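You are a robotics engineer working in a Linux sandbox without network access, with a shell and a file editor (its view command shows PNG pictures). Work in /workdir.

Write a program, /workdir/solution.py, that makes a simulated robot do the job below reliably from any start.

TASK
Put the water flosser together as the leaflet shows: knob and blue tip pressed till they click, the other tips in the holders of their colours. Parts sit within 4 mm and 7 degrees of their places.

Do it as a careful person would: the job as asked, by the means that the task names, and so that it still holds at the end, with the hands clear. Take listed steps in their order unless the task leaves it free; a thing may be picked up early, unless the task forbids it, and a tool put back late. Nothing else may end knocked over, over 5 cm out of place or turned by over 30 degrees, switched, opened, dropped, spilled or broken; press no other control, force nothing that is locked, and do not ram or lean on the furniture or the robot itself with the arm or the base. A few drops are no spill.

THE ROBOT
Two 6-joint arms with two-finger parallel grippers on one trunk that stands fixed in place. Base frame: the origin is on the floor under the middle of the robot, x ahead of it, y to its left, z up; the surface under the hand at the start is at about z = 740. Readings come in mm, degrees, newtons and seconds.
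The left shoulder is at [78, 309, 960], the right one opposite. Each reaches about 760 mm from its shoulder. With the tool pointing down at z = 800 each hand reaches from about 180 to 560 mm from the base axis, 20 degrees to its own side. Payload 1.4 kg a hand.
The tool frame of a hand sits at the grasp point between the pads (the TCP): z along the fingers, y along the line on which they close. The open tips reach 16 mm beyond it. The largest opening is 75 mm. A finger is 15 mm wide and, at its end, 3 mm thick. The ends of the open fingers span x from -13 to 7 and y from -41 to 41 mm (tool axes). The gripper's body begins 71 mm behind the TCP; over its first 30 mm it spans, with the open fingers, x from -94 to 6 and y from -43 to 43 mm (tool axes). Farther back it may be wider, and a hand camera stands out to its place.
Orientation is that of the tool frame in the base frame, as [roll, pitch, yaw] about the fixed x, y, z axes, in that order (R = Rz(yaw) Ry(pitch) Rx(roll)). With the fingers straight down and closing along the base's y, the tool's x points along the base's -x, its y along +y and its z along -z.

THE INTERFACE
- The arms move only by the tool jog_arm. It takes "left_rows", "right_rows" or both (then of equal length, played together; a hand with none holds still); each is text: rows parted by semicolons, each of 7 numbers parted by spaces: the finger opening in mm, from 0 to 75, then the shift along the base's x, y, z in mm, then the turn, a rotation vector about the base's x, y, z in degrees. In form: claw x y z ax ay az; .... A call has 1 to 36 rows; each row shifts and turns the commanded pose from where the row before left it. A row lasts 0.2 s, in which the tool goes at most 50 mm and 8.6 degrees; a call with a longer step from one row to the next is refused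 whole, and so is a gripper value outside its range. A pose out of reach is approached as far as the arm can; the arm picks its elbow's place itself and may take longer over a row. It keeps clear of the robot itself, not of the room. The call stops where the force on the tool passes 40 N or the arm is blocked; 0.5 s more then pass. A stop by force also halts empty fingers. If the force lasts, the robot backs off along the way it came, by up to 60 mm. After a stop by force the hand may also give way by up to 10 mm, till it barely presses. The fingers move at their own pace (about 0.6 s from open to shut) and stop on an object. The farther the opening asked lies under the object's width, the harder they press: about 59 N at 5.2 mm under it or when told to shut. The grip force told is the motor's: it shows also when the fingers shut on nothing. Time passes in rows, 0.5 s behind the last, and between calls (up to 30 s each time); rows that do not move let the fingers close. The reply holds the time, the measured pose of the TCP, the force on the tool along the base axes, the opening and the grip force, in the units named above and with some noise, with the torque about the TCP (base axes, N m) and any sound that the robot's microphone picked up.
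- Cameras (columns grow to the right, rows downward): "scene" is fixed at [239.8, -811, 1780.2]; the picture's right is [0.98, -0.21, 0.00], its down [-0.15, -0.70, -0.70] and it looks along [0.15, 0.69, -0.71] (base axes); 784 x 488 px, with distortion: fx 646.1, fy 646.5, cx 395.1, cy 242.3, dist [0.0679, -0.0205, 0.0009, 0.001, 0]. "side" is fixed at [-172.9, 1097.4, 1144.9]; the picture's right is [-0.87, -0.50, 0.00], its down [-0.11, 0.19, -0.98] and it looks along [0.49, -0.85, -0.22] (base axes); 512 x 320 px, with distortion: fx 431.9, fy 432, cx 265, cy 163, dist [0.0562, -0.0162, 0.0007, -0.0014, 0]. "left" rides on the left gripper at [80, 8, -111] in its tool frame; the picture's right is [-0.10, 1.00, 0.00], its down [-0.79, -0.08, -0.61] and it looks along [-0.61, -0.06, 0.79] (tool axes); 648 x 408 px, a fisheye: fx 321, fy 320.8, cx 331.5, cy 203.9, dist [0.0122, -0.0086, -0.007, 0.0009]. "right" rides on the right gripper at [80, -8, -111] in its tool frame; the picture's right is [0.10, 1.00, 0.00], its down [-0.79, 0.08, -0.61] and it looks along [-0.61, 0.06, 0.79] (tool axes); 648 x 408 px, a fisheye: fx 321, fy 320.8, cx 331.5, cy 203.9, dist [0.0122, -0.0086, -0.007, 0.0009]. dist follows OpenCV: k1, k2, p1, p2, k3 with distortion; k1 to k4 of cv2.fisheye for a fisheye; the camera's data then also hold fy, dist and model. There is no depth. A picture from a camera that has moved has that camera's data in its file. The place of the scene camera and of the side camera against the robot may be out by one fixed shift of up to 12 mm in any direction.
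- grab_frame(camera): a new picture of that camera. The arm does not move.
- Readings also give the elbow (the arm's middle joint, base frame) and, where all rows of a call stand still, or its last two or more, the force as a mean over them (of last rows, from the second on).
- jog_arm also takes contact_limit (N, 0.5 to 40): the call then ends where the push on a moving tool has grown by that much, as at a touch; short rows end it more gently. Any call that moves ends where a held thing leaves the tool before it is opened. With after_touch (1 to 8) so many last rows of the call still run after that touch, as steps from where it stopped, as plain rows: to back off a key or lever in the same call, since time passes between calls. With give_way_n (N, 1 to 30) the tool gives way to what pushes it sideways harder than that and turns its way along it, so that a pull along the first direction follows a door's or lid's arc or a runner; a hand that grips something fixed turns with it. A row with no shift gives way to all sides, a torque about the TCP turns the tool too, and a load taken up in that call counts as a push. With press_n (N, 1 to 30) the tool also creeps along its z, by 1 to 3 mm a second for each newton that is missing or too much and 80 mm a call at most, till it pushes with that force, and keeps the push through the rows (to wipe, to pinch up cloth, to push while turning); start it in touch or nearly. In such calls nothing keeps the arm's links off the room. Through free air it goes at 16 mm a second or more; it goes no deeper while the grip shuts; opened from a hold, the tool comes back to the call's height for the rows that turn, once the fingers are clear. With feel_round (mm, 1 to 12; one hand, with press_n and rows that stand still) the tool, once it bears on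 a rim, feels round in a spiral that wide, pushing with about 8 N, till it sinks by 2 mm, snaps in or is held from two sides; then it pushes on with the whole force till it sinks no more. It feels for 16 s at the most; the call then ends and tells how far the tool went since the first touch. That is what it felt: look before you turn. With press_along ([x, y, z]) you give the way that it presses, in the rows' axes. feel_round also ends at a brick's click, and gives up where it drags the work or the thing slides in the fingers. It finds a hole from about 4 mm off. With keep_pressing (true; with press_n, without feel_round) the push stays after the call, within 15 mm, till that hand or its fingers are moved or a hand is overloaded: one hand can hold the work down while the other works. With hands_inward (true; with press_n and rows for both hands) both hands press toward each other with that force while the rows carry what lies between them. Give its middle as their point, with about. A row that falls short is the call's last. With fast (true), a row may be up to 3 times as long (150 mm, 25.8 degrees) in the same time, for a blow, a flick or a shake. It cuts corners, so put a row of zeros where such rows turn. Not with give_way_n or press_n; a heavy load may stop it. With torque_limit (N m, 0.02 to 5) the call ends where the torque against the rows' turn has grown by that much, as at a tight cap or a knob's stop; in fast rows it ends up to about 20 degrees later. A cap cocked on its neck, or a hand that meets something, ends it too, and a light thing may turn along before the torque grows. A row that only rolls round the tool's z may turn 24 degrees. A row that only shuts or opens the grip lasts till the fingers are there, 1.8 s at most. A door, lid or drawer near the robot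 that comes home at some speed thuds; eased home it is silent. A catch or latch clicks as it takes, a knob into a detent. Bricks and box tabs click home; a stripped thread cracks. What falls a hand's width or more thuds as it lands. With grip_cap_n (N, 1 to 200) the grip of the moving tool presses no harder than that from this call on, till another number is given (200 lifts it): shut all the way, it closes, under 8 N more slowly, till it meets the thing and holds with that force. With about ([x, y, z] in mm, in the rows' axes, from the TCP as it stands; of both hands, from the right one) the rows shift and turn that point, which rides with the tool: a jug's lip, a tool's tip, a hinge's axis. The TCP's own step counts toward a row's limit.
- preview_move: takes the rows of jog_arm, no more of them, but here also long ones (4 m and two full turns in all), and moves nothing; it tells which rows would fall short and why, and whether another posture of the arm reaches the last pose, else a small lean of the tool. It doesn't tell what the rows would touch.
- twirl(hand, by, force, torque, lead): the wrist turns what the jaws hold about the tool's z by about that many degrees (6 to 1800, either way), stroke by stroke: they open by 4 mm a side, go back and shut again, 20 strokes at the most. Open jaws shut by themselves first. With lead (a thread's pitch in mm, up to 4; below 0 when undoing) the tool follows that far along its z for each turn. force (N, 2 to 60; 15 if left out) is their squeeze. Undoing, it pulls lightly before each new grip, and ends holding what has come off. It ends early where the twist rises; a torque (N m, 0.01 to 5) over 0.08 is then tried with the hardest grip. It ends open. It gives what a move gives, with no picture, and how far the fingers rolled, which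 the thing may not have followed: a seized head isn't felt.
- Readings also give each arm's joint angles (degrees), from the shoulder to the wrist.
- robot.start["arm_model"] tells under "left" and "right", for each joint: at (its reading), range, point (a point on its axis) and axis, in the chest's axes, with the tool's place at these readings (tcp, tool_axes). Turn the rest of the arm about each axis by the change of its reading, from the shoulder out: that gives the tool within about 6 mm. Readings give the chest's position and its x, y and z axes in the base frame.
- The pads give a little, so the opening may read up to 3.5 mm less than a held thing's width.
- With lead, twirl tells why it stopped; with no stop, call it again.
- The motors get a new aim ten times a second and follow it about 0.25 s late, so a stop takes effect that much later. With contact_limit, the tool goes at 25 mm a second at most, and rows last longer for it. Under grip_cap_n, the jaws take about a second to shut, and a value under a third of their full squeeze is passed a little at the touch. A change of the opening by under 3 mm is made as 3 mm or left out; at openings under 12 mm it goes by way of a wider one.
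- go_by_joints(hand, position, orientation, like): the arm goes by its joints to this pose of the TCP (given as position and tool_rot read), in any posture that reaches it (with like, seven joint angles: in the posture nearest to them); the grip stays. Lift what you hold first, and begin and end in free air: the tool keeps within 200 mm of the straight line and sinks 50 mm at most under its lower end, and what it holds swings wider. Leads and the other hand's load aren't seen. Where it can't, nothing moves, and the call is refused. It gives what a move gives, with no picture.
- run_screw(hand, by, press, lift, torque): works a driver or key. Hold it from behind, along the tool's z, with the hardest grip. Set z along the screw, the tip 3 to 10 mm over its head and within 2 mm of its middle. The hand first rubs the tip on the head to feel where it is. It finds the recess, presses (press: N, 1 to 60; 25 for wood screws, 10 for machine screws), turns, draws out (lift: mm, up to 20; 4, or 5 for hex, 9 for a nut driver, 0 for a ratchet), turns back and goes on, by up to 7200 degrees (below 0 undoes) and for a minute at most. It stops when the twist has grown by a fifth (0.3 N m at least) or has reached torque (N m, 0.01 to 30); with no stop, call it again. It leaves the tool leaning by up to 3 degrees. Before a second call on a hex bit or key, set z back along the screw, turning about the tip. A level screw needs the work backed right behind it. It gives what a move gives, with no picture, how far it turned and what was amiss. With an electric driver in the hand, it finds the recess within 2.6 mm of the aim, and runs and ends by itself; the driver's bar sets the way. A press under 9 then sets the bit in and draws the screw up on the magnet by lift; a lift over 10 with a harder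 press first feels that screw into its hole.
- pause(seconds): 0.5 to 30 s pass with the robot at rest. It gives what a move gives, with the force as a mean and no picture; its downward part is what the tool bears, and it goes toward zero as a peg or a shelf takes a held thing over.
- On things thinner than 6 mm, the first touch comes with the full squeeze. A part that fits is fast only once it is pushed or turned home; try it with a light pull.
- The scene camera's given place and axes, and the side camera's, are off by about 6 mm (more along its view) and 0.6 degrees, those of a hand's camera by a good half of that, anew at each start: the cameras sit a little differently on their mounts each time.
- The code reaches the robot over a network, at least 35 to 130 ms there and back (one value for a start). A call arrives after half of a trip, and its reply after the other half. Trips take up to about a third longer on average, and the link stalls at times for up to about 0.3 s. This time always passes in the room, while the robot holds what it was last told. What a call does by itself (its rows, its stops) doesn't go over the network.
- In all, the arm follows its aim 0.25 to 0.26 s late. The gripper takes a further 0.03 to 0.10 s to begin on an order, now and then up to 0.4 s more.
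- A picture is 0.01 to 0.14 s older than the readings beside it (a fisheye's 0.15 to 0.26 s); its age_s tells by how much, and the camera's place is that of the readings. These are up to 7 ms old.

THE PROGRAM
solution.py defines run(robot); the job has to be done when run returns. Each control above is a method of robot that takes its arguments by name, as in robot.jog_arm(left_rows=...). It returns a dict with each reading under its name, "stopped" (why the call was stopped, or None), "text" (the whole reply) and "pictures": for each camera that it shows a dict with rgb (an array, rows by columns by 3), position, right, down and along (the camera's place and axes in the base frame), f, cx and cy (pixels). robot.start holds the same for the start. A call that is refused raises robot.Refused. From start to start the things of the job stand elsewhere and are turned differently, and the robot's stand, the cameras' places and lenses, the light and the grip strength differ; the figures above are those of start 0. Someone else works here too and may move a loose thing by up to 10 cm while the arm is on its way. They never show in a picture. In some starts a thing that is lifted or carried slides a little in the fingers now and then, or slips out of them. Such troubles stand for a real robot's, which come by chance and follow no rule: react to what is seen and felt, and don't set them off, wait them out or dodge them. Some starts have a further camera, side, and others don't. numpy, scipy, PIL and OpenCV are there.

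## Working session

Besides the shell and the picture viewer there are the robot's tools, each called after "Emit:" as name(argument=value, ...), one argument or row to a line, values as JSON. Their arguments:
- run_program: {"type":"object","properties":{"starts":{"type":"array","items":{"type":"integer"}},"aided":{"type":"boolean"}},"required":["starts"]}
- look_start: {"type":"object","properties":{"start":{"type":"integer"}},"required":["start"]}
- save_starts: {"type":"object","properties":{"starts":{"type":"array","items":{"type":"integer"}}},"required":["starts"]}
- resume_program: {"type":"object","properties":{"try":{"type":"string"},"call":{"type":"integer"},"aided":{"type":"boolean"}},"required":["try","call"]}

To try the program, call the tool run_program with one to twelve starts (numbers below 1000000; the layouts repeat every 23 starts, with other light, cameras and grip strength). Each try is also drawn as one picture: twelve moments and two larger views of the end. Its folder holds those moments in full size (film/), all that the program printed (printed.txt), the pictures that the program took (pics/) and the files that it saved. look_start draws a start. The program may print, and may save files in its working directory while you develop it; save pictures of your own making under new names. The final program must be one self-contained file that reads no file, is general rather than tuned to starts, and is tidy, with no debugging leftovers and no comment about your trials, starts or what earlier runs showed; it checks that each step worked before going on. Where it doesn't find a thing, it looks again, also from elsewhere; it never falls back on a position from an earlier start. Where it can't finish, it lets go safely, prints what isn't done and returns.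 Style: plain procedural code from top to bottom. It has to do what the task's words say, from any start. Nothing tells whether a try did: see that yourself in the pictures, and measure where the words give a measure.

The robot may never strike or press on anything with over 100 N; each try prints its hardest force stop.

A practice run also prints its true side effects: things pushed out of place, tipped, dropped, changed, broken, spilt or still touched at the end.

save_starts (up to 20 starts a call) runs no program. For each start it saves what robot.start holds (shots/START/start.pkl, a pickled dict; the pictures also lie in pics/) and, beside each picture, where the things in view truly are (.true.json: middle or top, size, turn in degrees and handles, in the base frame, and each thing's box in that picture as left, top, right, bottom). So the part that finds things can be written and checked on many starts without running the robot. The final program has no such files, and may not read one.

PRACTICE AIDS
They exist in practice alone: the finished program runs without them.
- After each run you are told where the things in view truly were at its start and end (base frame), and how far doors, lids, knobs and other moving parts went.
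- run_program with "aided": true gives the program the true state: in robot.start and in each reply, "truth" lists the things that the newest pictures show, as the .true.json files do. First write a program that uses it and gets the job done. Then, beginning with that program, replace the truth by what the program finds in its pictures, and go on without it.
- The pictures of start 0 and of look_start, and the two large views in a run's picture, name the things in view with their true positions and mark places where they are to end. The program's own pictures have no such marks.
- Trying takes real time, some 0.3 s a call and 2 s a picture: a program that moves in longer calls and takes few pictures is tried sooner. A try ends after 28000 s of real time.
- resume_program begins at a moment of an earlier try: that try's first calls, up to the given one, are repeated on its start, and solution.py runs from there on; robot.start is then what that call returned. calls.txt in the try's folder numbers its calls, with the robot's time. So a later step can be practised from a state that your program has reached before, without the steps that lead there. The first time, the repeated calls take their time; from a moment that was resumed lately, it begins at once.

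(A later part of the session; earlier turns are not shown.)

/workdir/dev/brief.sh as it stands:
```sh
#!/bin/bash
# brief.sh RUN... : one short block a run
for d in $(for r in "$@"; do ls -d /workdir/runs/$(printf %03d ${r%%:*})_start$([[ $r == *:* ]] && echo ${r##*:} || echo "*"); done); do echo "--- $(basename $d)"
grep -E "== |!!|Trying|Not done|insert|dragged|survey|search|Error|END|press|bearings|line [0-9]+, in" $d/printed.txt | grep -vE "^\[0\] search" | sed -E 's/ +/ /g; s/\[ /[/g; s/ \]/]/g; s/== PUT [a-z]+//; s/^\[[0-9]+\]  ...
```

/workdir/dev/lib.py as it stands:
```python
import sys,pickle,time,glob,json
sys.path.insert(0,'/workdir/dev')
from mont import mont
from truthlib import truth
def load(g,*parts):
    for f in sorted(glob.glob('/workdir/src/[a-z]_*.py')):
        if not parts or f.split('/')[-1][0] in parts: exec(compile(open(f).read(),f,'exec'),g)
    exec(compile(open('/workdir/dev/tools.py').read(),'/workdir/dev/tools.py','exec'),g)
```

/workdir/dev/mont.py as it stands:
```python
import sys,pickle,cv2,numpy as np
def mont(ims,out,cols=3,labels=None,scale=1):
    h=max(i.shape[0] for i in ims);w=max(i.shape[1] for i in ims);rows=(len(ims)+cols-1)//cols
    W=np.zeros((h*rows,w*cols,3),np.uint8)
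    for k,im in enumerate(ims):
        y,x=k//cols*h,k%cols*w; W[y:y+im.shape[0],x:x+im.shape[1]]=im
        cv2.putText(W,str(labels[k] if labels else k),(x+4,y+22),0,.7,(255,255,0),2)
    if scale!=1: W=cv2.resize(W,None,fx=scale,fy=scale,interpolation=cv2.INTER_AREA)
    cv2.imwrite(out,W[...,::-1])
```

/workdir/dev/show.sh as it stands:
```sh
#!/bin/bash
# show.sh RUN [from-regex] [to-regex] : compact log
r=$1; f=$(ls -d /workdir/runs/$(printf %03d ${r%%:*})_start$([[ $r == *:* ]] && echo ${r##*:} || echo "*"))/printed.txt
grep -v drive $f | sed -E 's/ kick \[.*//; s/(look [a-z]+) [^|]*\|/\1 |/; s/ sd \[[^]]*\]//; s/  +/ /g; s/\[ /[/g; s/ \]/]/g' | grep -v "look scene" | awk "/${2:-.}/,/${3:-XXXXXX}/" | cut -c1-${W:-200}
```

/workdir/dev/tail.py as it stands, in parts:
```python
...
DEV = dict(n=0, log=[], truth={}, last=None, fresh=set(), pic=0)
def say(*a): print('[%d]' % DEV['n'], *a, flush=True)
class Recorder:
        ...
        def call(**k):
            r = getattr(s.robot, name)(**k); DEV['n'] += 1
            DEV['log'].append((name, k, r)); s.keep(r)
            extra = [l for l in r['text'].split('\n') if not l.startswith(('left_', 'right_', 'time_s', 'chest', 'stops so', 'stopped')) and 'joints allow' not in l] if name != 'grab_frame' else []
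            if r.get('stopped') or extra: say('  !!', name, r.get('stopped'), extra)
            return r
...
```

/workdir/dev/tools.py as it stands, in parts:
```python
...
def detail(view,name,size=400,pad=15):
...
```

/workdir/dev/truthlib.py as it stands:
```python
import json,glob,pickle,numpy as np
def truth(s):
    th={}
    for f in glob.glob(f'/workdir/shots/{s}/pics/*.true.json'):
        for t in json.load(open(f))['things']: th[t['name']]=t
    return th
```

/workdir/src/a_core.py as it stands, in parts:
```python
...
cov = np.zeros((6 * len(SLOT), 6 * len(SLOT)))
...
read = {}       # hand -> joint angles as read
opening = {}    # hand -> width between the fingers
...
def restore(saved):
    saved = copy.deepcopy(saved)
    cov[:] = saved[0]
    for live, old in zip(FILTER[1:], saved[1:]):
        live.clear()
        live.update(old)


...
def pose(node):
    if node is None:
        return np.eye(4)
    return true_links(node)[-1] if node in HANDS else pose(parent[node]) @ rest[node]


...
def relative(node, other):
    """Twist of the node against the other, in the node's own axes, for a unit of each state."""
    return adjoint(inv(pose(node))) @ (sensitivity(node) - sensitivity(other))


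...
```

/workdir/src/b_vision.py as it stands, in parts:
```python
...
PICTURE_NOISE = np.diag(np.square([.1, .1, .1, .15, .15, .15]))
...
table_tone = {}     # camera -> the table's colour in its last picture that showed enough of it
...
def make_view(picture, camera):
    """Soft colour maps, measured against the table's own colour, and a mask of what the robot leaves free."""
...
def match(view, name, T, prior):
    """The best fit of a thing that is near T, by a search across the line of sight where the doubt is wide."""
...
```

View /workdir/pics/m.png

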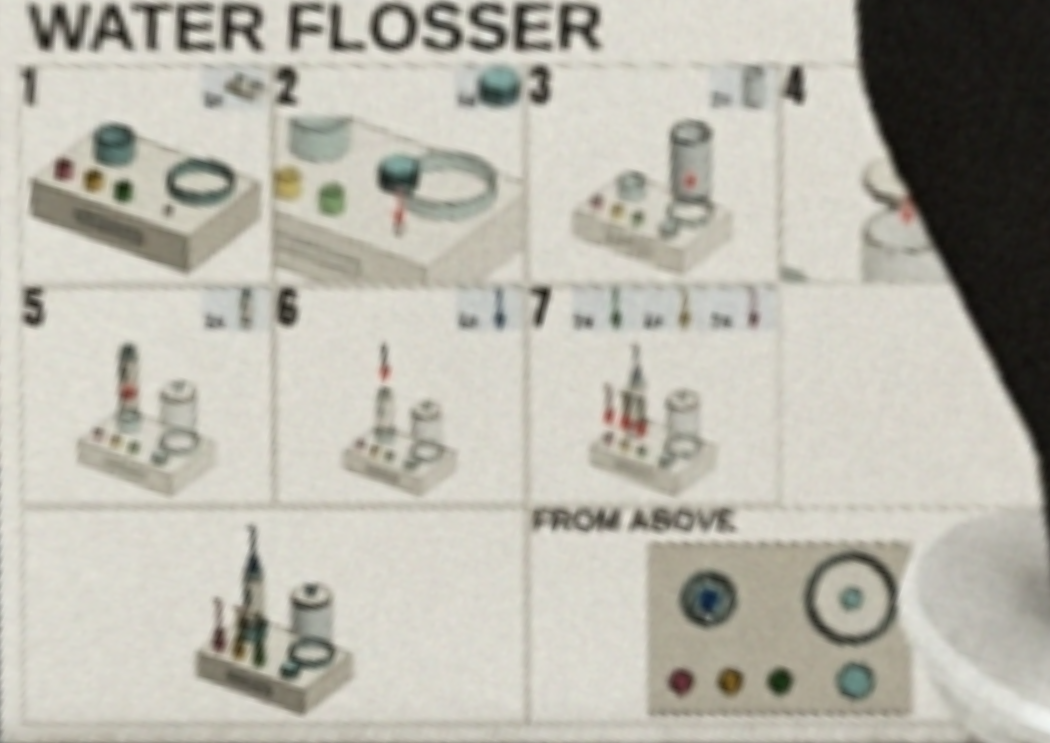

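Emit:
run_program(
  starts=[100,101,102,103,104,105],
)

```text
start 100: the program ran to its end; ended at 610 s after 405 calls; force stops 0; side effects: none; picture: runs/017_start100/film.png
truly, at the start (base frame, mm): flosser base middle [520.0, 23.0, 774.0], turned -139.0 degrees; flosser tank middle [337.0, -91.0, 792.0], turned -15.0 degrees; flosser tank lid middle [427.0, -238.0, 752.0], turned 56.0 degrees; flosser wand middle [438.0, 171.0, 799.0], turned -158.0 degrees; pink flosser tip middle [379.0, 246.0, 792.0], turned -65.0 degrees; yellow flosser tip middle [323.0, 368.0, 792.0], turned -65.0 degrees; green flosser tip middle [361.0, 286.0, 792.0], turned -65.0 degrees; pressure knob middle [305.0, 71.0, 748.0], turned 139.0 degrees; blue flosser tip middle [342.0, 327.0, 792.0], turned -65.0 degrees; tip block middle [353.0, 308.0, 750.0], turned -65.0 degrees
truly, at the end (base frame, mm): flosser base middle [506.0, 23.0, 774.0], turned -121.0 degrees; flosser tank middle [498.0, -33.0, 836.0], turned -20.0 degrees; flosser tank lid middle [498.0, -34.0, 894.0], turned 74.0 degrees; flosser wand middle [552.0, 57.0, 843.0], turned -164.0 degrees; pink flosser tip middle [509.0, 102.0, 831.0], turned -20.0 degrees; yellow flosser tip middle [491.0, 71.0, 831.0], turned -22.0 degrees; green flosser tip middle [472.0, 43.0, 831.0], turned -127.0 degrees; pressure knob middle [446.0, -5.0, 792.0], turned 145.0 degrees; blue flosser tip middle [549.0, 58.0, 935.0], turned -114.0 degrees; tip block middle [354.0, 306.0, 750.0], turned -65.0 degrees
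1 -141.5   77.6] res [ 1.  -1.7  2.1] dq [-0.21  0.08 -0.68  0.19 -0.14  0.18] F [-10.4   3.2  -1.1]
[373] look left bas:0.8 blo:0.7 lea:0.5 wan:0.8 blu:0.8 gre:0.5 yel:0.8 pin:0.6 | at [ 0.  -0.7 82.3] lean 0.4 sd [0.2 0.2 0.4] | in tool [-5.4 -0.6 34.9] axis [ 15.    0.3 -55.3]
[374] look scene blo:0.8 lea:1.0 lid:0.6 | at [ 0.  -0.7 82.3] lean 0.4 sd [0.2 0.2 0.4]
[375]    drive l n3 go [  5.8  -1.6 -44.2] res [-0.8  1.6 -2.2] dq [ 0.13  0.07  0.34 -0.09 -0.09  0.03] F [ 0.5 -0.2  2.5]
[376] look left bas:0.7 blo:0.7 lea:0.4 wan:0.8 blu:0.8 gre:0.5 yel:0.6 pin:0.4 | at [ 4.2 -2.6 35.9] lean 2.3 sd [0.1 0.2 0.4] | in tool [-5.3 -0.6 34.9] axis [ 14.9   0.3 -55.3]
[377]    drive l n1 go [ -1.1   1.8 -15. ] res [ 0.7 -0.9 -1.6] dq [-0.1   0.01  0.36 -0.72 -0.03 -0.05] F [-7.6  1.9 -0.3]
[378] look scene bas:0.1 blo:0.7 lea:1.0 wan:0.4 lid:0.9 blu:0.9 | at [ 3.2 -1.5 19.3] lean 1.2 sd [0.6 0.5 0.6]
[379] look left bas:0.7 blo:0.7 lea:0.4 wan:0.7 blu:0.7 gre:0.5 yel:0.6 pin:0.4 | at [ 3.8 -2.4 19.2] lean 1.3 sd [0.1 0.2 0.4] | in tool [-5.3 -0.6 34.9] axis [ 15.    0.3 -55.3]
[391]    home [-1.7  1.9  0.8] calls 12 res [-1.2  0.  -1.5] kick [1.5 0.1 1.  1.6 0.5 1. ] rub [0.4 0.2 0.6 0.8 0.9 0.6] dr [-0.1 -0.4 -0.1  0.3  0.1 -0.1]
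[392] look left bas:0.7 blo:0.7 lea:0.4 wan:0.7 blu:0.6 gre:0.7 yel:0.6 pin:0.3 | at [ 1.   1.6 17.4] lean 1.5 sd [0.1 0.2 0.4] | in tool [-5.3 -0.6 34.9] axis [ 15.    0.3 -55.3]
[396]    home [ 1.1 -2.1  2.6] calls 4 res [-0.5  0.2 -1.2] kick [1.7 0.3 1.  1.6 0.5 1. ] rub [0.4 0.2 0.6 0.8 0.9 0.6] dr [-0.1 -0.4 -0.1  0.3  0.1 -0.1]
[397] look left bas:0.7 blo:0.7 lea:0.4 wan:0.8 blu:0.6 gre:0.7 yel:0.6 pin:0.3 | at [ 1.4 -0.1 18.8] lean 1.5 sd [0.1 0.2 0.4] | in tool [-5.3 -0.6 34.9] axis [ 15.    0.3 -55.3]
[397]    insert, gap 4.8
[400] look left bas:0.6 blo:0.7 lea:0.3 wan:0.7 blu:0.3 gre:0.6 yel:0.5 pin:0.3 | at [-0.2  0.2 -0.8] lean 1.2 sd [0.1 0.2 0.3] | in tool [-5.3 -0.6 34.9] axis [ 15.1   0.3 -55.3]
[400]    press calls 0 at [-0.2  0.2 -0.8] F [-2.1, 1.8, 5.7] [0.02, 0.04, -0.05]
[402]    claw (28.5,) 28.6 0.1
[403]    drive l n4 go [ 3.3 17.2 67.4] res [-2.6  1.3 -0.9] dq [ 0.09 -0.75  1.55 -0.69 -0.02 -0.08] F [-1.7 -0.7 -3.2]
[404] look left bas:0.7 blo:0.6 lea:0.5 wan:0.8 blu:0.8 gre:0.8 yel:0.8 pin:0.7 | at [-0.9 -1.1  1.9] lean 1.2 sd [0.3 0.3 1.5]
[404] == STEP pink True
[405]    drive l n3 go [-188.   242.4   74.4] res [-2.  -1.3 -3.7] dq [-0.14  0.15  0.73 -0.28 -0.04 -0.24] F [4.7 0.7 1.9]
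[405] END real 790 s

start 101: the program ran to its end; ended at 461 s after 237 calls; force stops 0; side effects: none; picture: runs/017_start101/film.png
truly, at the start (base frame, mm): flosser base middle [336.0, -26.0, 774.0], turned 109.0 degrees; flosser tank middle [539.0, -33.0, 792.0], turned 180.0 degrees; flosser tank lid middle [438.0, -276.0, 752.0], turned -77.0 degrees; flosser wand middle [342.0, 200.0, 799.0], turned 27.0 degrees; pink flosser tip middle [493.0, 99.0, 792.0], turned -112.0 degrees; yellow flosser tip middle [543.0, 224.0, 792.0], turned -112.0 degrees; green flosser tip middle [509.0, 141.0, 792.0], turned -112.0 degrees; pressure knob middle [288.0, -281.0, 748.0], turned -86.0 degrees; blue flosser tip middle [526.0, 183.0, 792.0], turned -112.0 degrees; tip block middle [520.0, 161.0, 750.0], turned -112.0 degrees
truly, at the end (base frame, mm): flosser base middle [398.0, -48.0, 774.0], turned -66.0 degrees; flosser tank middle [438.0, -87.0, 836.0], turned 174.0 degrees; flosser tank lid middle [438.0, -86.0, 894.0], turned -45.0 degrees; flosser wand middle [396.0, 8.0, 843.0], turned 5.0 degrees; pink flosser tip middle [493.0, 99.0, 792.0], turned -112.0 degrees; yellow flosser tip middle [543.0, 224.0, 792.0], turned -112.0 degrees; green flosser tip middle [509.0, 141.0, 792.0], turned -112.0 degrees; pressure knob middle [386.0, -114.0, 792.0], turned -67.0 degrees; blue flosser tip middle [526.0, 183.0, 792.0], turned -112.0 degrees; tip block middle [520.0, 161.0, 750.0], turned -112.0 degrees
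 yel:1.0 | at [-0.1 -0.2 -0.2] lean 0.1 sd [0.2 0.4 0.2]
[225] search blue False [549.8 468.1 747.2]
[225] search green False [696.5 441.6 747.4]
[225] fingers right True
[225] search blue True [532.2 433.1 746.3]
[225] survey 
[225] == TAKE blue L18/30: 4.1 
[226]    drive r n3 go [ -59.7 -143.8   -8.6] res [-0.  -1.5  0. ] dq [-0.12 -0.2   0.19 -0.28  0.26 -0.21] F [ 5.4 -0.9  1.6]
[227]    drive l n3 go [163.6  75.3 -53.5] res [ 0.1 -0.8 -1.4] dq [-0.15  0.3  -0.24  0.26 -0.17 -0.11] F [-6.2 -3.  -1. ]
[228] look left blo:0.8 lea:0.6 blu:-1.0 gre:-1.0 yel:0.9 pin:0.9 | in tool [ 44.5   9.5 159.9] axis [-28.   -0.5 -50. ]
[229] look scene bas:0.6 blo:1.0 lea:1.0 tan:0.7 wan:0.5 lid:1.0 kno:0.9 yel:1.0
[229] search blue False [531.6 430.9 746.4]
[229] search green False [696.2 440.9 747.4]
Trying again: the blue was not where it had been
[230]    drive l n3 go [-106.4 -205.7   64.6] res [-0.8  0.  -0.5] dq [ 0.06  0.15 -0.05  0.23  0.15 -0.14] F [ 0.   0.2 -2.6]
[231] look left bas:0.8 blo:0.9 lea:0.4 wan:0.6 blu:-1.0 gre:-1.0 yel:0.9 pin:0.9 | in tool [-55.2 244.1 222.9] axis [  3.7   3.  -57.1]
[232] look scene bas:0.5 blo:1.0 lea:1.0 tan:0.7 wan:0.5 lid:0.9 kno:0.9 yel:1.0
[232] search blue False [531.8 430.9 746.4]
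[232] search green False [696.3 440.9 747.4]
[232] fingers left True
[233]    drive l n3 go [-60.  134.1  -7.5] res [ 1.1 -0.8  0.6] dq [-0.1  -0.09 -0.04 -0.17  0.2  -0.  ] F [ 3.6 -0.6  1.5]
[234]    drive r n3 go [ 59.7 144.7   9. ] res [0.  0.2 0.2] dq [-0.1   0.16 -0.25  0.24 -0.31 -0.15] F [-6.4 -2.4 -3. ]
[235] look right bas:0.9 blo:0.6 lea:0.3 wan:0.9 kno:1.0 gre:-1.0 | in tool [-415.7  536.   226.2] axis [  0.1   4.8 -57.1]
[236] look scene bas:0.6 blo:1.0 lea:1.0 tan:0.8 wan:0.5 lid:0.9 kno:1.0 yel:1.0
[236] search blue False [530.1 432.4 746.3]
[236] search green False [696.5 442.  747.4]
[236] fingers right True
[236] search blue True [659.3 471.3 747. ]
[236] survey 
Trying again: no grip suits the blue
Trying again: no grip suits the blue
Trying again: no grip suits the blue
Trying again: no grip suits the blue
Trying again: no grip suits the blue
Trying again: no grip suits the blue
Trying again: no grip suits the blue
Trying again: no grip suits the blue
Trying again: no grip suits the blue
Trying again: no grip suits the blue
Trying again: no grip suits the blue
Not done: blue
[237]    drive r n3 go [ -59.7 -143.2   -8.8] res [ 0.9 -1.1  1.1] dq [-0.01 -0.04 -0.23 -0.03  0.35  0.29] F [ 3.8 -0.1  2.4]
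[237] END real 601 s

start 102: the program ran to its end; ended at 461 s after 326 calls; force stops 0; side effects: wf tip blue is still touched; picture: runs/017_start102/film.png
truly, at the start (base frame, mm): flosser base middle [634.0, -6.0, 774.0], turned -72.0 degrees; flosser tank middle [468.0, -267.0, 792.0], turned -159.0 degrees; flosser tank lid middle [640.0, -192.0, 752.0], turned -63.0 degrees; flosser wand middle [486.0, 399.0, 799.0], turned 129.0 degrees; pink flosser tip middle [471.0, 135.0, 792.0], turned -99.0 degrees; yellow flosser tip middle [492.0, 269.0, 792.0], turned -99.0 degrees; green flosser tip middle [478.0, 180.0, 792.0], turned -99.0 degrees; pressure knob middle [472.0, -120.0, 748.0], turned -58.0 degrees; blue flosser tip middle [485.0, 224.0, 792.0], turned -99.0 degrees; tip block middle [483.0, 202.0, 750.0], turned -99.0 degrees
truly, at the end (base frame, mm): flosser base middle [544.0, -19.0, 774.0], turned -68.0 degrees; flosser tank middle [585.0, -58.0, 836.0], turned -112.0 degrees; flosser tank lid middle [584.0, -58.0, 894.0], turned -37.0 degrees; flosser wand middle [283.0, 357.0, 887.0], turned 131.0 degrees; pink flosser tip middle [471.0, 135.0, 792.0], turned -99.0 degrees; yellow flosser tip middle [492.0, 269.0, 792.0], turned -99.0 degrees; green flosser tip middle [478.0, 180.0, 792.0], turned -99.0 degrees; pressure knob middle [530.0, -84.0, 792.0], turned -53.0 degrees; blue flosser tip middle [337.0, 376.0, 965.0], turned -76.0 degrees; tip block middle [483.0, 202.0, 750.0], turned -99.0 degrees
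 sd [0.6 0.6 0.4] | in tool [18.7 -0.7 30.1] axis [-42.8   0.8 -38.1]
[315] look scene bas:0.7 blo:0.9 lea:0.8 wan:-1.0 lid:0.6 kno:0.9 gre:0.9 yel:0.9 pin:0.9 | at [-1.1  3.2 75.2] lean 0.9 sd [0.6 0.6 0.4]
[316]    drive l n3 go [ 0.7 -2.8  3.6] res [-1.2  1.8 -2.1] dq [ 0.12  0.02  0.1   0.46  0.03 -0.17] F [ 2.3 -0.5 -2.8]
[317] look left lea:0.4 tan:0.7 lid:0.7 | at [-2.   2.9 75. ] lean 0.9 sd [0.6 0.5 0.3] | in tool [18.7 -0.7 30.1] axis [-42.8   0.8 -38.1]
[318] look scene bas:0.7 blo:0.9 lea:0.8 wan:-1.0 lid:0.6 kno:0.9 gre:0.9 yel:0.9 pin:0.9 | at [-2.   2.9 75. ] lean 0.9 sd [0.6 0.5 0.3]
[319]    drive l n3 go [ 1.5 -2.6  3.9] res [-0.9  0.8 -0.9] dq [ 0.09  0.12 -0.28  0.66  0.18 -0.05] F [ 1.5 -0.8 -3.7]
[320] look left lea:0.4 tan:0.7 lid:0.7 | at [-1.3  1.4 77.7] lean 0.6 sd [0.6 0.5 0.3] | in tool [18.7 -0.7 30. ] axis [-42.8   0.8 -38.1]
[321] look scene bas:0.7 blo:0.9 lea:0.8 wan:-1.0 lid:0.5 kno:0.9 gre:0.9 yel:0.9 pin:0.9 | at [-1.3  1.4 77.7] lean 0.6 sd [0.6 0.5 0.3]
Trying again: the wand was not where it had been
[322]    drive l n3 go [-213.3  327.4  -41.3] res [4.1 2.1 1.2] dq [ 0.19 -0.05 -0.23 -0.81  0.04  0.19] F [ 4.3  0.2 -0.7]
[323]    drive r n3 go [ 61.3 144.7   8.6] res [ 2.  -2.4 -3.1] dq [-0.4   0.48  0.09 -0.43  0.27  0.33] F [-6.2 -2.9 -2.4]
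[324] look right bas:0.4 blo:0.9 lea:0.3 tan:0.7 lid:0.6 kno:0.8 gre:0.8 pin:1.0 | at [-230.7  330.2   38.7] lean 37.2 sd [1.7 1.3 1.4]
[325] look scene bas:0.7 blo:0.9 lea:0.8 tan:0.8 lid:0.9 gre:0.9 yel:0.9 pin:0.9 | at [-230.7  330.1   38.7] lean 37.2 sd [1.7 1.3 1.4]
[325] fingers right True
[325] search wand True [573.5  38.9 755. ]
[325] survey 
[325] == PUT blue
Trying again: there was no clear way for the blue
[325] == PUT blue
Trying again: there was no clear way for the blue
[325] == PUT blue
Trying again: there was no clear way for the blue
[325] == PUT blue
Trying again: there was no clear way for the blue
[325] == PUT blue
Trying again: there was no clear way for the blue
[325] == PUT blue
Trying again: there was no clear way for the blue
[325] == PUT blue
Trying again: there was no clear way for the blue
[325] == PUT blue
Trying again: there was no clear way for the blue
[325] == PUT blue
Trying again: there was no clear way for the blue
[325] == PUT blue
Trying again: there was no clear way for the blue
Not done: blue
[326]    drive r n3 go [ -59.3 -141.2   -6.5] res [ 2.4 -1.9 -0.6] dq [-0.13  0.45 -0.31 -0.34  0.19 -0.03] F [ 5.3 -0.9  2. ]
[326] END real 593 s

start 103: the program ran to its end; ended at 594 s after 417 calls; force stops 0; side effects: wf tip blue is still touched; picture: runs/017_start103/film.png
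truly, at the start (base frame, mm): flosser base middle [630.0, 132.0, 774.0], turned -85.0 degrees; flosser tank middle [479.0, 106.0, 792.0], turned 163.0 degrees; flosser tank lid middle [527.0, -52.0, 752.0], turned 0.0 degrees; flosser wand middle [696.0, 309.0, 799.0], turned -32.0 degrees; pink flosser tip middle [422.0, 242.0, 792.0], turned -88.0 degrees; yellow flosser tip middle [417.0, 377.0, 792.0], turned -88.0 degrees; green flosser tip middle [421.0, 287.0, 792.0], turned -88.0 degrees; pressure knob middle [511.0, 33.0, 748.0], turned 8.0 degrees; blue flosser tip middle [419.0, 332.0, 792.0], turned -88.0 degrees; tip block middle [421.0, 309.0, 750.0], turned -88.0 degrees
truly, at the end (base frame, mm): flosser base middle [643.0, 143.0, 774.0], turned -82.0 degrees; flosser tank middle [673.0, 95.0, 836.0], turned 166.0 degrees; flosser tank lid middle [673.0, 95.0, 894.0], turned 12.0 degrees; flosser wand middle [658.0, 198.0, 843.0], turned -42.0 degrees; pink flosser tip middle [423.0, 242.0, 792.0], turned -88.0 degrees; yellow flosser tip middle [417.0, 377.0, 792.0], turned -88.0 degrees; green flosser tip middle [421.0, 287.0, 792.0], turned -88.0 degrees; pressure knob middle [613.0, 83.0, 792.0], turned -10.0 degrees; blue flosser tip middle [334.0, 369.0, 960.0], turned -68.0 degrees; tip block middle [422.0, 309.0, 750.0], turned -88.0 degrees
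2 tan:0.4 lid:0.5 kno:0.9 blu:0.9 gre:0.9 yel:0.9 pin:0.9 | in tool [ 6.3 -3.  65.8] axis [-36.4   0.1 -44.2]
[402]    drive l n2 go [ 26.6  -4.4 -21. ] res [-3.   0.9 -0.4] dq [ 0.13 -0.33  0.36  0.34 -0.19 -0.07] F [-3.6  0.4  2.7]
[403] look left bas:0.5 blo:0.9 tan:0.7 lid:0.4 kno:0.8 blu:0.8 gre:0.7 yel:0.8 pin:0.9 | in tool [12.1 -1.1 34. ] axis [-36.7   0.2 -44. ]
[408]    home [ 2.3 -1.   0.3] calls 5 res [-0.5  0.1 -0.7] kick [1.4 0.7 0.9 1.1 0.9 0.8] rub [0.5 0.3 0.3 0.6 0.9 0.7] dr [ 0.  -0.3 -0.  -1.2  0.8 -0.6]
[409] look left bas:0.5 blo:0.9 tan:0.5 lid:0.4 kno:0.9 blu:0.9 gre:0.8 yel:0.8 pin:0.9 | in tool [13.4  0.5 32. ] axis [-37.   -0.2 -43.7]
[410]    claw (0, 200) 12.6 55.4
[411] look left bas:0.5 blo:0.9 tan:0.8 lid:0.3 kno:0.9 blu:0.2 gre:0.9 yel:0.9 pin:0.9 | at [-238.   133.6 -142. ] lean 0.5 sd [0.7 0.9 1.1] | in tool [12.9 -0.9 32.1] axis [-36.6   0.2 -44.1]
[412]    drive l n2 go [-0.1  0.  40. ] res [0.7 0.5 2.6] dq [ 0.1  -0.59  0.27 -0.32  0.07 -0.02] F [-0.3 -0.4 -4. ]
[413] look left bas:0.5 blo:1.0 tan:0.9 lid:0.4 kno:0.6 blu:0.4 gre:0.9 yel:0.9 pin:0.9 | at [-233.1  134.2  -99.1] lean 7.8 sd [1.6 0.7 1.1] | in tool [10.2 -0.3 34.5] axis [-30.9  -0.  -48.3]
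[413] == PUT blue
Trying again: there was no clear way for the blue
[415]    drive l n2 go [-0.1  0.1 40. ] res [ 2.1 -1.1 -1.3] dq [-0.26  0.62 -0.23 -0.43 -0.11 -0.12] F [ 0.3  0.7 -3.5]
[416] look left bas:0.6 blo:0.9 tan:0.8 lid:0.7 kno:0.8 blu:0.4 gre:0.9 yel:0.9 pin:0.9 | at [-232.4  134.1  -60.9] lean 8.3 sd [1.2 0.7 1.1] | in tool [ 9.8 -0.4 34.5] axis [-30.4   0.4 -48.6]
[416] == PUT blue
Trying again: there was no clear way for the blue
[416] == PUT blue
Trying again: there was no clear way for the blue
[416] == PUT blue
Trying again: there was no clear way for the blue
[416] == PUT blue
Trying again: there was no clear way for the blue
[416] == PUT blue
Trying again: there was no clear way for the blue
[416] == PUT blue
Trying again: there was no clear way for the blue
[416] == PUT blue
Trying again: there was no clear way for the blue
[416] == PUT blue
Trying again: there was no clear way for the blue
[416] == PUT blue
Trying again: there was no clear way for the blue
[416] == PUT blue
Trying again: there was no clear way for the blue
[416] == PUT blue
Trying again: there was no clear way for the blue
Not done: blue
[417]    drive l n3 go [-90.   32.9  97.4] res [-0.5  0.8 -3.9] dq [ 0.4   0.02  0.88 -0.9   0.3   0.  ] F [-5.1 -1.6 -2.4]
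[417] END real 725 s

start 104: the program ran to its end; ended at 579 s after 407 calls; force stops 0; side effects: none; picture: runs/017_start104/film.png
truly, at the start (base frame, mm): flosser base middle [500.0, 66.0, 774.0], turned -39.0 degrees; flosser tank middle [443.0, -113.0, 792.0], turned 155.0 degrees; flosser tank lid middle [713.0, 76.0, 752.0], turned -91.0 degrees; flosser wand middle [659.0, 264.0, 799.0], turned -142.0 degrees; pink flosser tip middle [468.0, 274.0, 792.0], turned -128.0 degrees; yellow flosser tip middle [551.0, 380.0, 792.0], turned -128.0 degrees; green flosser tip middle [495.0, 309.0, 792.0], turned -128.0 degrees; pressure knob middle [667.0, 148.0, 748.0], turned 21.0 degrees; blue flosser tip middle [523.0, 345.0, 792.0], turned -128.0 degrees; tip block middle [511.0, 326.0, 750.0], turned -128.0 degrees
truly, at the end (base frame, mm): flosser base middle [483.0, 72.0, 774.0], turned -88.0 degrees; flosser tank middle [506.0, 21.0, 836.0], turned 164.0 degrees; flosser tank lid middle [506.0, 22.0, 894.0], turned -88.0 degrees; flosser wand middle [502.0, 125.0, 843.0], turned -168.0 degrees; pink flosser tip middle [442.0, 144.0, 831.0], turned -161.0 degrees; yellow flosser tip middle [443.0, 109.0, 831.0], turned -172.0 degrees; green flosser tip middle [443.0, 72.0, 831.0], turned -124.0 degrees; pressure knob middle [447.0, 15.0, 792.0], turned 11.0 degrees; blue flosser tip middle [501.0, 125.0, 935.0], turned -119.0 degrees; tip block middle [511.0, 326.0, 750.0], turned -128.0 degrees
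8 lea:0.3 pin:0.7 | in tool [19.4 -0.7 29.5] axis [-43.9   0.1 -36.8]
[388]    claw (0, 200) 12.9 57.8
[389] look left bas:0.6 blo:0.8 lea:0.4 | at [ 26.4 130.9 -38.9] lean 0.3 sd [0.6 1.6 0.3] | in tool [19.4 -0.7 29.4] axis [-44.    0.1 -36.7]
[390]    drive l n2 go [-0.1 -0.2 40. ] res [ 1.1 -0.4  0.4] dq [-0.09  0.1  -0.25  0.11 -0.09 -0.  ] F [-0.2  0.6 -4.2]
[391] look left bas:0.8 blo:0.9 lea:0.5 tan:0.3 kno:1.0 gre:0.4 yel:0.6 pin:0.6 | at [ 28.6 131.3   1.6] lean 1.3 sd [0.5 0.2 0.2] | in tool [18.8  0.1 29.7] axis [-43.3  -0.1 -37.6]
[391] == PUT pink
[392]    drive l n3 go [ -26.  -126.3   77.8] res [-0.   2.8 -1. ] dq [ 0.4   0.04  0.01  0.28 -0.03 -0.1 ] F [ 0.3  1.  -4. ]
[393] look left bas:0.8 lea:0.5 tan:0.8 wan:0.6 lid:0.4 kno:1.0 gre:0.8 yel:0.7 pin:0.7 | at [ 0.1  4.1 77.3] lean 0.2 sd [0.4 0.3 0.2] | in tool [18.6  0.1 30. ] axis [-42.8  -0.1 -38.1]
[394] look scene bas:0.9 blo:0.9 lea:1.0 wan:0.7 lid:0.9 kno:1.0 blu:0.9 gre:0.7 yel:0.6 pin:0.4 | at [-0.5  4.7 77.4] lean 0.4 sd [0.2 0.2 0.2]
[395]    drive l n3 go [  7.2  -7.3 -40. ] res [ 0.   0.5 -0.7] dq [ 0.01  0.09 -0.09  0.19 -0.16 -0.06] F [0.1 0.8 3.8]
[396] look left bas:0.7 lea:0.5 tan:0.3 kno:1.0 gre:0.8 yel:0.8 pin:0.6 | at [ 7.7 -1.8 36.5] lean 3.4 sd [0.2 0.3 0.1] | in tool [18.9  0.1 29.6] axis [-42.8  -0.1 -38.1]
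[397]    drive l n1 go [ -3.8   0.4 -15.3] res [-0.8  0.7 -1.5] dq [ 0.12  0.17 -0.01  0.23  0.14  0.07] F [-4.   1.8  0.8]
[398] look scene bas:0.9 blo:0.5 lea:1.0 tan:-1.0 wan:0.7 lid:0.9 kno:1.0 blu:0.9 gre:0.7 yel:0.6 | at [ 1.6 -0.2 19.2] lean 0.7 sd [0.7 0.5 0.6]
[399] look left bas:0.7 blo:0.2 lea:0.5 kno:1.0 gre:0.8 yel:0.7 pin:0.6 | at [ 3.2 -1.  20.8] lean 1.3 sd [0.2 0.2 0.1] | in tool [18.9  0.1 29.6] axis [-42.6  -0.1 -38.3]
[399]    insert, gap 6.8
[402] look left bas:0.8 blo:0.3 lea:0.6 kno:1.0 gre:0.8 yel:0.4 | at [ 0.5 -0.7  0.1] lean 0.4 sd [0.2 0.2 0.1] | in tool [18.9  0.1 29.6] axis [-42.6  -0.1 -38.3]
[402]    press calls 0 at [ 0.5 -0.7  0.1] F [-0.9, 0.1, 5.3] [0.0, 0.11, 0.02]
[404]    claw (28.9,) 28.9 0.1
[405]    drive l n4 go [-40.1  33.4  46.3] res [ 0.6 -1.8  0. ] dq [-0.4   0.09  0.15 -0.67 -0.33 -0.24] F [ 3.8 -2.  -2.5]
[406] look left bas:0.7 blo:0.4 lea:0.6 tan:0.9 wan:0.4 lid:0.2 kno:1.0 gre:0.8 yel:0.6 pin:0.8 | at [ 1.  -0.7 -0. ] lean 1.4 sd [0.8 0.7 0.4]
[406] == STEP pink True
[407]    drive l n3 go [-78.5 187.1  92.8] res [-0.6 -2.4 -1.2] dq [-0.41  0.12  0.18  0.09  0.1  -0.01] F [-3.1 -0.1 -2.9]
[407] END real 754 s

start 105: the program ran to its end; ended at 535 s after 340 calls; force stops 0; side effects: none; picture: runs/017_start105/film.png
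truly, at the start (base frame, mm): flosser base middle [497.0, 94.0, 774.0], turned 105.0 degrees; flosser tank middle [495.0, -241.0, 792.0], turned 95.0 degrees; flosser tank lid middle [333.0, -244.0, 752.0], turned -33.0 degrees; flosser wand middle [621.0, 225.0, 799.0], turned 98.0 degrees; pink flosser tip middle [376.0, 303.0, 792.0], turned -66.0 degrees; yellow flosser tip middle [320.0, 427.0, 792.0], turned -66.0 degrees; green flosser tip middle [357.0, 344.0, 792.0], turned -66.0 degrees; pressure knob middle [370.0, -66.0, 748.0], turned 40.0 degrees; blue flosser tip middle [339.0, 386.0, 792.0], turned -66.0 degrees; tip block middle [350.0, 366.0, 750.0], turned -66.0 degrees; leaflet middle [701.0, -32.0, 873.0], turned -91.0 degrees
truly, at the end (base frame, mm): flosser base middle [432.0, 99.0, 774.0], turned -142.0 degrees; flosser tank middle [404.0, 50.0, 836.0], turned 126.0 degrees; flosser tank lid middle [403.0, 50.0, 894.0], turned -12.0 degrees; flosser wand middle [486.0, 114.0, 843.0], turned 87.0 degrees; pink flosser tip middle [464.0, 172.0, 831.0], turned -53.0 degrees; yellow flosser tip middle [435.0, 150.0, 831.0], turned -53.0 degrees; green flosser tip middle [407.0, 130.0, 831.0], turned -119.0 degrees; pressure knob middle [365.0, 96.0, 792.0], turned 47.0 degrees; blue flosser tip middle [485.0, 115.0, 935.0], turned -121.0 degrees; tip block middle [355.0, 358.0, 750.0], turned -65.0 degrees
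e l n3 go [  82.4 -124.3   77.8] res [-1.2 -0.5 -1.3] dq [-0.15  0.14  0.04  0.14 -0.18  0.09] F [-7.8  1.5 -1.5]
[306] look left bas:0.9 blo:0.6 lea:0.5 wan:0.8 blu:0.7 gre:0.7 yel:0.5 pin:0.8 | at [-0.3  1.4 77. ] lean 0.6 sd [0.2 0.2 0.4] | in tool [-7.5 -2.  35.3] axis [ 14.9   0.2 -55.3]
[307] look scene bas:0.3 blo:0.5 lea:0.9 kno:1.0 | at [-0.3  1.4 77. ] lean 0.6 sd [0.2 0.2 0.4]
[308]    drive l n2 go [  6.9  -2.4 -38.5] res [-0.6  0.3  0.4] dq [ 0.02  0.15 -0.33  0.51 -0.01  0.04] F [ 7.2 -0.6  0. ]
[309] look left bas:0.7 blo:0.8 lea:0.5 wan:0.8 blu:0.7 gre:0.7 yel:0.6 pin:0.6 | at [ 4.8 -1.7 38.1] lean 2.4 sd [0.2 0.2 0.4] | in tool [-7.4 -1.9 35.3] axis [ 14.7   0.1 -55.4]
[310]    drive l n1 go [ -1.1   1.  -16.8] res [-1.4 -0.6 -0.2] dq [-0.06 -0.41  0.8  -0.48  0.08 -0.28] F [-1.7  0.3  1.7]
[311] look scene bas:0.1 blo:0.5 lea:0.9 kno:1.0 | at [ 1.6 -1.  21. ] lean 1.1 sd [0.6 0.5 0.6]
[312] look left bas:0.7 blo:0.8 lea:0.4 wan:0.8 blu:0.7 gre:0.8 yel:0.6 pin:0.5 | at [ 2.5 -1.1 21.3] lean 1.2 sd [0.1 0.2 0.4] | in tool [-7.4 -1.9 35.3] axis [ 14.6   0.  -55.4]
[324]    home [-0.1  0.8 -1.3] calls 12 res [0.1 0.2 0.7] kick [1.2 0.8 0.7 1.3 0.7 0.9] rub [0.4 0.4 0.2 0.9 0.6 0.6] dr [ 0.  -0.3 -0.1 -0.1  0.3  0.1]
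[325] look left bas:0.7 blo:0.8 lea:0.4 wan:0.9 blu:0.7 gre:0.8 yel:0.6 pin:0.5 | at [ 1.8 -1.5 20.9] lean 0.9 sd [0.1 0.2 0.4] | in tool [-7.4 -1.9 35.3] axis [ 14.5   0.  -55.4]
[331]    home [ 0.6  1.2 -0.9] calls 6 res [ 0.1 -0.3  1. ] kick [1.2 1.  0.7 1.3 0.6 0.8] rub [0.4 0.4 0.2 0.9 0.6 0.6] dr [ 0.  -0.3 -0.1 -0.1  0.3  0.1]
[332] look left bas:0.7 blo:0.8 lea:0.4 wan:0.9 blu:0.7 gre:0.8 yel:0.6 pin:0.5 | at [ 2.3  0.1 20.7] lean 0.9 sd [0.1 0.2 0.4] | in tool [-7.4 -1.9 35.3] axis [ 14.5  -0.  -55.4]
[332]    insert, gap 6.7
[335] look left bas:0.7 blo:0.8 lea:0.4 wan:0.8 blu:0.4 gre:0.7 yel:0.7 pin:0.5 | at [-0.3  0.5 -1.4] lean 0.4 sd [0.1 0.2 0.4] | in tool [-7.4 -1.9 35.3] axis [ 14.4  -0.  -55.4]
[335]    press calls 0 at [-0.3  0.5 -1.4] F [0.6, -0.4, 5.7] [0.09, 0.03, 0.0]
[337]    claw (28.4,) 28.3 0.0
[338]    drive l n4 go [ 9.4 15.6 67.6] res [ 0.6 -0.  -1.5] dq [ 0.04  0.22  0.   -0.22  0.14  0.15] F [ 0.1 -0.5 -2.8]
[339] look left bas:0.7 blo:0.7 lea:0.5 wan:0.8 blu:0.8 gre:0.7 yel:0.6 pin:0.7 | at [-1.  -1.8  0.2] lean 0.6 sd [0.3 0.3 1.5]
[339] == STEP pink True
[340]    drive l n3 go [-151.1  179.9   71.1] res [ 1.5 -1.3 -0.4] dq [-0.17 -0.2   0.3  -0.6   0.31  0.03] F [4.8 0.6 1.7]
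[340] END real 682 s
```

```bash
cd /workdir && python - <<'E'
p='/workdir/dev/tail.py'; s=open(p).read()
s=s.replace("def say(*a): print('[%d]' % DEV['n'], *a, flush=True)","""LOGF = open('log.txt', 'w'); real_print = print
def say(*a): real_print('[%d]' % DEV['n'], *a, flush=True, file=LOGF)
def print(*a):
    real_print(*a, flush=True, file=LOGF)
    if not str(a[0]).startswith('Trying'): real_print(*a)""")
s=s.replace("LOGF = open('log.txt', 'w'); ","import builtins; LOGF = open('log.txt', 'w'); ").replace("real_print = print","real_print = builtins.print")
open(p,'w').write(s)
E
for d in runs/01[4-7]*; do cp $d/printed.txt $d/log.txt; done; sed -i 's/printed.txt/log.txt/' dev/brief.sh dev/show.sh; W=330 dev/brief.sh 17
```

```text
--- 017_start100
[8] survey [8] base L50/30: 1.2 (([515. , 18.6, -139.4]), ([500., 20., -120.])) [27] dragged [502.2 19.4 -121.] no
 [27] knob L 4/20: 4.8 ins <snap> pr5 OK
 [69] tank R55/20: 2.4 ins pr0 OK
 [114] lid R14/30: 4.9 ins pr0 OK
 [167] wand L82/30: 2.2 ins pr0 OK
 [209] blue L42/30: 9.6 ins <snap> pr7 OK
 [253] green L42/30: 5.8 ins pr0 OK
 [313] yellow L18/15: 8.3 ins pr0 OK
 [358] pink L18/15: 8.7 ins pr0 OK
 [405] END real 790 s 

--- 017_start101
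[4] search blue False [531.8 178.1 746.] [4] search green True [514.7 136.6 746.3] [8] search blue False [531.7 179.1 746.] [8] search green False [514.6 137.6 746.3] [8] search blue True [553. 473. 747.] [8] search green True [702.7 445.9 747.] [8] survey [8] base L50/10: 1.7 (([339.6, -27.7, 108.4]), ([360., -60., -10.])) [12]
 [29] base R50/20: 1.2 (([362.1, -51.9, -7.7]), ([400., -60., -70.])) [33] search blue False [551.5 471.9 747.1] [33] search green False [699.8 444.6 747.2] [49] search blue False [551.7 471.8 747.1] [49] search green False [700. 444.4 747.1] [49] dragged [399.7 -51.8 -65.5] no
 [49] knob R 4/10: 5.3 [52] search blue False [551.4 471.8 747.1] [52] search green False [699.9 444.5 747.2] Trying again: the knob was not where it had been [58] search knob True [367.6 -233.3 740.] [58] search blue False [551.9 470.7 747.1] [58] search green False [699.8 443.7 747.2] [62] search blue False [551.8 470.7 747.1]
 [99] tank R75/30: 2.5 [102] search blue False [551.8 470.6 747.1] [102] search green False [699.9 443.7 747.2] [124] search blue False [551.4 470.5 747.1] [124] search green False [699.8 443.7 747.2] ins pr2 OK
 [147] lid R14/30: 5.0 [150] search blue False [551.4 470.6 747.1] [150] search green False [699.7 443.9 747.2] [163] search blue False [551.4 470.7 747.1] [163] search green False [699.7 443.9 747.2] ins pr0 OK
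 [183] wand L82/20: 2.2 [187] search blue False [549.6 468.7 747.2] [187] search green False [696.9 442.3 747.3] [200] search blue False [549.5 468.4 747.2] [200] search green False [696.5 442. 747.4] ins pr3 OK
 [221] search blue False [549.7 468. 747.2] [221] search green False [696.4 441.5 747.4] [225] search blue False [549.8 468.1 747.2] [225] search green False [696.5 441.6 747.4] [225] search blue True [532.2 433.1 746.3] [225] survey [225] blue L18/30: 4.1 [229] search blue False [531.6 430.9 746.4] [229] search green False [696

--- 017_start102
[8] survey [8] knob R 4/30: 5.0 ins <snap> pr5 OK
 [44] tank R75/50: 3.3 ins pr0 OK
 [92] lid R14/50: 6.0 ins pr0 no
 [140] base L50/40: 1.5 (([637.5, -12.6, -72.5]), ([520., -40., -80.])) [159] dragged [547.3 -26.2 -68.] no
 [159] lid R14/40: 6.5 ins pr0 OK
 [212] wand L82/30: 2.2 ins pr0 OK
 [255] blue L18/50: 9.3 ins [292] !! jog_arm stopped in row 3 (left hand): the arm was blocked; the commanded pose is now the measured one [] pr5 no
 [297] bearings [0.1 0.1 0. 0. 0.1 0.1] [297] blue L18/50: 5.2 Trying again: the wand was not where it had been [325] search wand True [573.5 38.9 755.] [325] survey Trying again: there was no clear way for the blue Trying again: there was no clear way for the blue Trying again: there was no clear way for the blue Trying again: 

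--- 017_start103
[8] survey [8] knob R 4/50: 6.3 [11] search blue False [418.1 327.7 746.3] [11] search green False [420.4 282.6 746.1] [11] search yellow False [416.3 372.4 746.1] [26] search blue False [419. 328.1 746.4] [26] search green False [421.2 283.1 746.2] [26] search yellow False [417.2 372.8 746.2] ins [50] !! jog_arm stopped in row 
 [55] bearings [-0.1 0. -0. 0.1 0. 0.] [55] knob R 4/50: 5.6 [58] search blue False [419.1 328.5 746.4] [58] search green False [421.2 283.5 746.2] [58] search yellow False [417.3 373.2 746.2] [71] search blue False [419.3 328.1 746.4] [71] search green False [421.4 283.1 746.2] [71] search yellow False [417.6 372.8 746.2] ins [
 [96] bearings [-0. 0.1 -0.1 0.1 0.1 0.] [96] knob R 4/50: 5.6 [99] search blue False [419.4 327.9 746.4] [99] search green False [421.5 282.9 746.2] [99] search yellow False [417.7 372.5 746.2] [111] !! jog_arm stopped in row 4 (right hand): the arm was blocked; the commanded pose is now the measured one [] pr4 no
 [116] bearings [0. 0.1 -0.3 0.3 0.2 0.1] [116] knob R 4/50: 6.3 [119] search blue False [419.9 327.5 746.4] [119] search yellow False [418.2 372.1 746.2] [150] search blue False [419.8 327.8 746.4] [150] search yellow False [418.2 372.4 746.2] ins [168] !! jog_arm stopped in row 4 (right hand): the arm was blocked; the commande
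 [173] bearings [0. 0.1 -0.1 0.1 0.1 0.] [173] knob R 4/50: 6.2 [176] search blue False [419.7 327.7 746.4] [176] search green True [421.7 289.5 746.2] [176] search yellow False [418. 372.7 746.2] [189] search blue False [419.6 328. 746.4] [189] search green False [421.6 289.4 746.2] [189] search yellow False [417.9 372.6 746.2]
 [216] bearings [0.1 0.1 -0.1 0. 0.1 -0.] [216] knob L 4/30: 5.7 <snap> pr6 OK
 [248] tank L75/50: 3.2 ins pr0 OK
 [286] lid L14/50: 5.8 ins pr0 OK
 [332] wand L62/40: 2.5 ins pr2 OK
 [394] blue L18/40:11.0 Trying again: there was no clear way for the blue Trying again: there was no clear way for the blue Trying again: there was no clear way for the blue Trying again: there was no clear way for the blue Trying again: there was no clear way for the blue Trying again: there was no clear way for the blue Trying

--- 017_start104
[4] search knob True [669.5 155. 739.5] [4] search blue True [528.1 351.3 746.3] [4] search green True [500.2 315.5 746.2] [8] survey [8] base L50/20: 1.3 (([503.2, 73.1, -38.8]), ([480., 80., -90.])) [12] search blue False [526.6 351.3 746.3] [12] search green False [498.8 315.5 746.3] [12] search yellow False [554.7 386.9 746.
 [27] knob L 4/40: 5.6 [30] search blue False [525.2 351. 746.3] [30] search yellow True [556.1 393.4 746.2] ins <snap> pr6 OK
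 [72] tank L55/30: 2.4 ins pr3 no
 [116] tank L55/20: 2.4 ins pr0 OK
 [155] lid L14/50: 7.0 ins pr0 OK
 [195] wand L62/30: 2.4 ins pr3 OK
 [252] blue L42/30: 9.6 ins <snap> pr4 OK
 [296] green L42/30: 6.4 ins pr0 OK
 [340] yellow L18/50: 5.9 ins pr0 OK
 [371] pink L18/50: 6.0 ins pr0 OK
 [407] END real 754 s 

--- 017_start105
[8] survey [8] base L50/20: 1.6 (([487.8, 78.1, 105.]), ([420., 80., -140.])) [28] dragged [423.8 85.3 -142.7] no
 [28] knob L 4/30: 4.9 ins <snap> pr5 OK
 [71] tank R55/20: 2.4 ins pr0 OK
 [115] lid R14/20: 5.0 ins pr0 OK
 [153] wand L82/30: 2.2 ins pr0 OK
 [191] blue L42/30: 9.5 ins <snap> pr6 OK
 [232] green L42/30: 5.7 ins pr0 OK
 [260] yellow L18/15: 7.4 ins pr0 OK
 [291] pink L18/15: 8.6 ins pr0 OK
 [340] END real 682 s 
```

```bash
cd /workdir && grep -E "look" runs/017_start101/log.txt | head -4; grep -E "look" runs/017_start103/log.txt | head -6;  cat > dev/det.py <<'E'
# det.py RUN:START name call.. : enlarged fit details
from lib import *
load(globals(),'a','b')
r,_,st=sys.argv[1].partition(':'); d=glob.glob('/workdir/runs/%03d_start%s'%(int(r),st or '*'))[0]
log,states,ev=pickle.load(open(d+'/log.pkl','rb')); off=max(s[0] for s in states)-max(i for i,l in enumerate(log) if l[0]=='grab_frame')
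ims=[];lab=[]
for a in sys.argv[2:]:
    name,n=a.split('@'); n=int(n)
    _,cam,s=[x for x in states if x[0]==n][0]
    restore(s[0]); read.update(s[1]); opening.update(s[2]); table_tone.update(s[3])
    v=make_view(log[n-off][2]['pictures'][cam],cam)
    ims.append(detail(v,name,380,25)); lab.append(a)
    T=pose(name);H=relative(name,v['node']); m=match(v,name,T,H@cov@H.T+PICTURE_NOISE); print(a,{k:np.round(m[k],2) for k in ('agree','due','total','support','share','surprise')})
mont(ims,'/workdir/pics/m.png',cols=4,labels=lab)
E
cd dev; python det.py 17:101 blue@3 green@3 blue@4 blue@7 green@7 blue@8 yellow@3 pink@3
```

```text
[3] look left blo:0.9 lea:0.4 wan:0.9 blu:0.9 yel:0.5
[4] look scene bas:0.2 blo:1.0 lea:1.0 tan:1.0 wan:0.7 lid:1.0 blu:-1.0 yel:1.0 pin:0.6
[7] look right bas:0.9 blo:0.5 lea:0.3 tan:0.7 lid:1.0
[8] look scene bas:0.7 blo:1.0 lea:1.0 tan:1.0 wan:0.7 lid:1.0 kno:0.9 blu:-1.0 gre:-1.0 yel:1.0
[3] look left bas:0.9 blo:0.9 lea:0.2 tan:0.9 blu:0.9 gre:0.8 yel:0.8 pin:0.8
[4] look scene bas:0.9 blo:1.0 lea:0.7 tan:0.9 wan:0.9 lid:1.0 kno:0.7 blu:0.8 gre:0.8 yel:0.7 pin:0.9
[7] look right bas:0.2 lea:0.2 tan:0.9 wan:0.6 lid:1.0
[8] look scene bas:0.3 lea:0.6 tan:0.4
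[10] look right bas:0.8 blo:1.0 tan:0.8 wan:0.6 lid:0.4 kno:1.0 blu:-1.0 gre:-1.0 yel:-1.0 pin:1.0 | in tool [ 47.9  -3.1 138.6] axis [-43.2  -0.  -37.7]
[11] look scene bas:0.8 lea:0.7 wan:0.9 lid:1.0 kno:0.9
blue@3 {'agree': np.int64(36), 'due': np.int64(38), 'total': np.int64(38), 'support': np.float64(1.0), 'share': np.float64(0.95), 'surprise': np.float64(0.92)}Traceback (most recent call last):
  File "/workdir/dev/det.py", line 12, in <module>
    ims.append(detail(v,name,380,25)); lab.append(a)
               ~~~~~~^^^^^^^^^^^^^^^
  File "/workdir/dev/tools.py", line 32, in detail
    T=pose(name);e=outline(view,name,T);px=pixels_of(view,apply(T,e['points']))
  File "/workdir/src/a_core.py", line 219, in pose
    return true_links(node)[-1] if node in HANDS else pose(parent[node]) @ rest[node]
                                                           ~~~~~~^^^^^^
KeyError: 'green'
```

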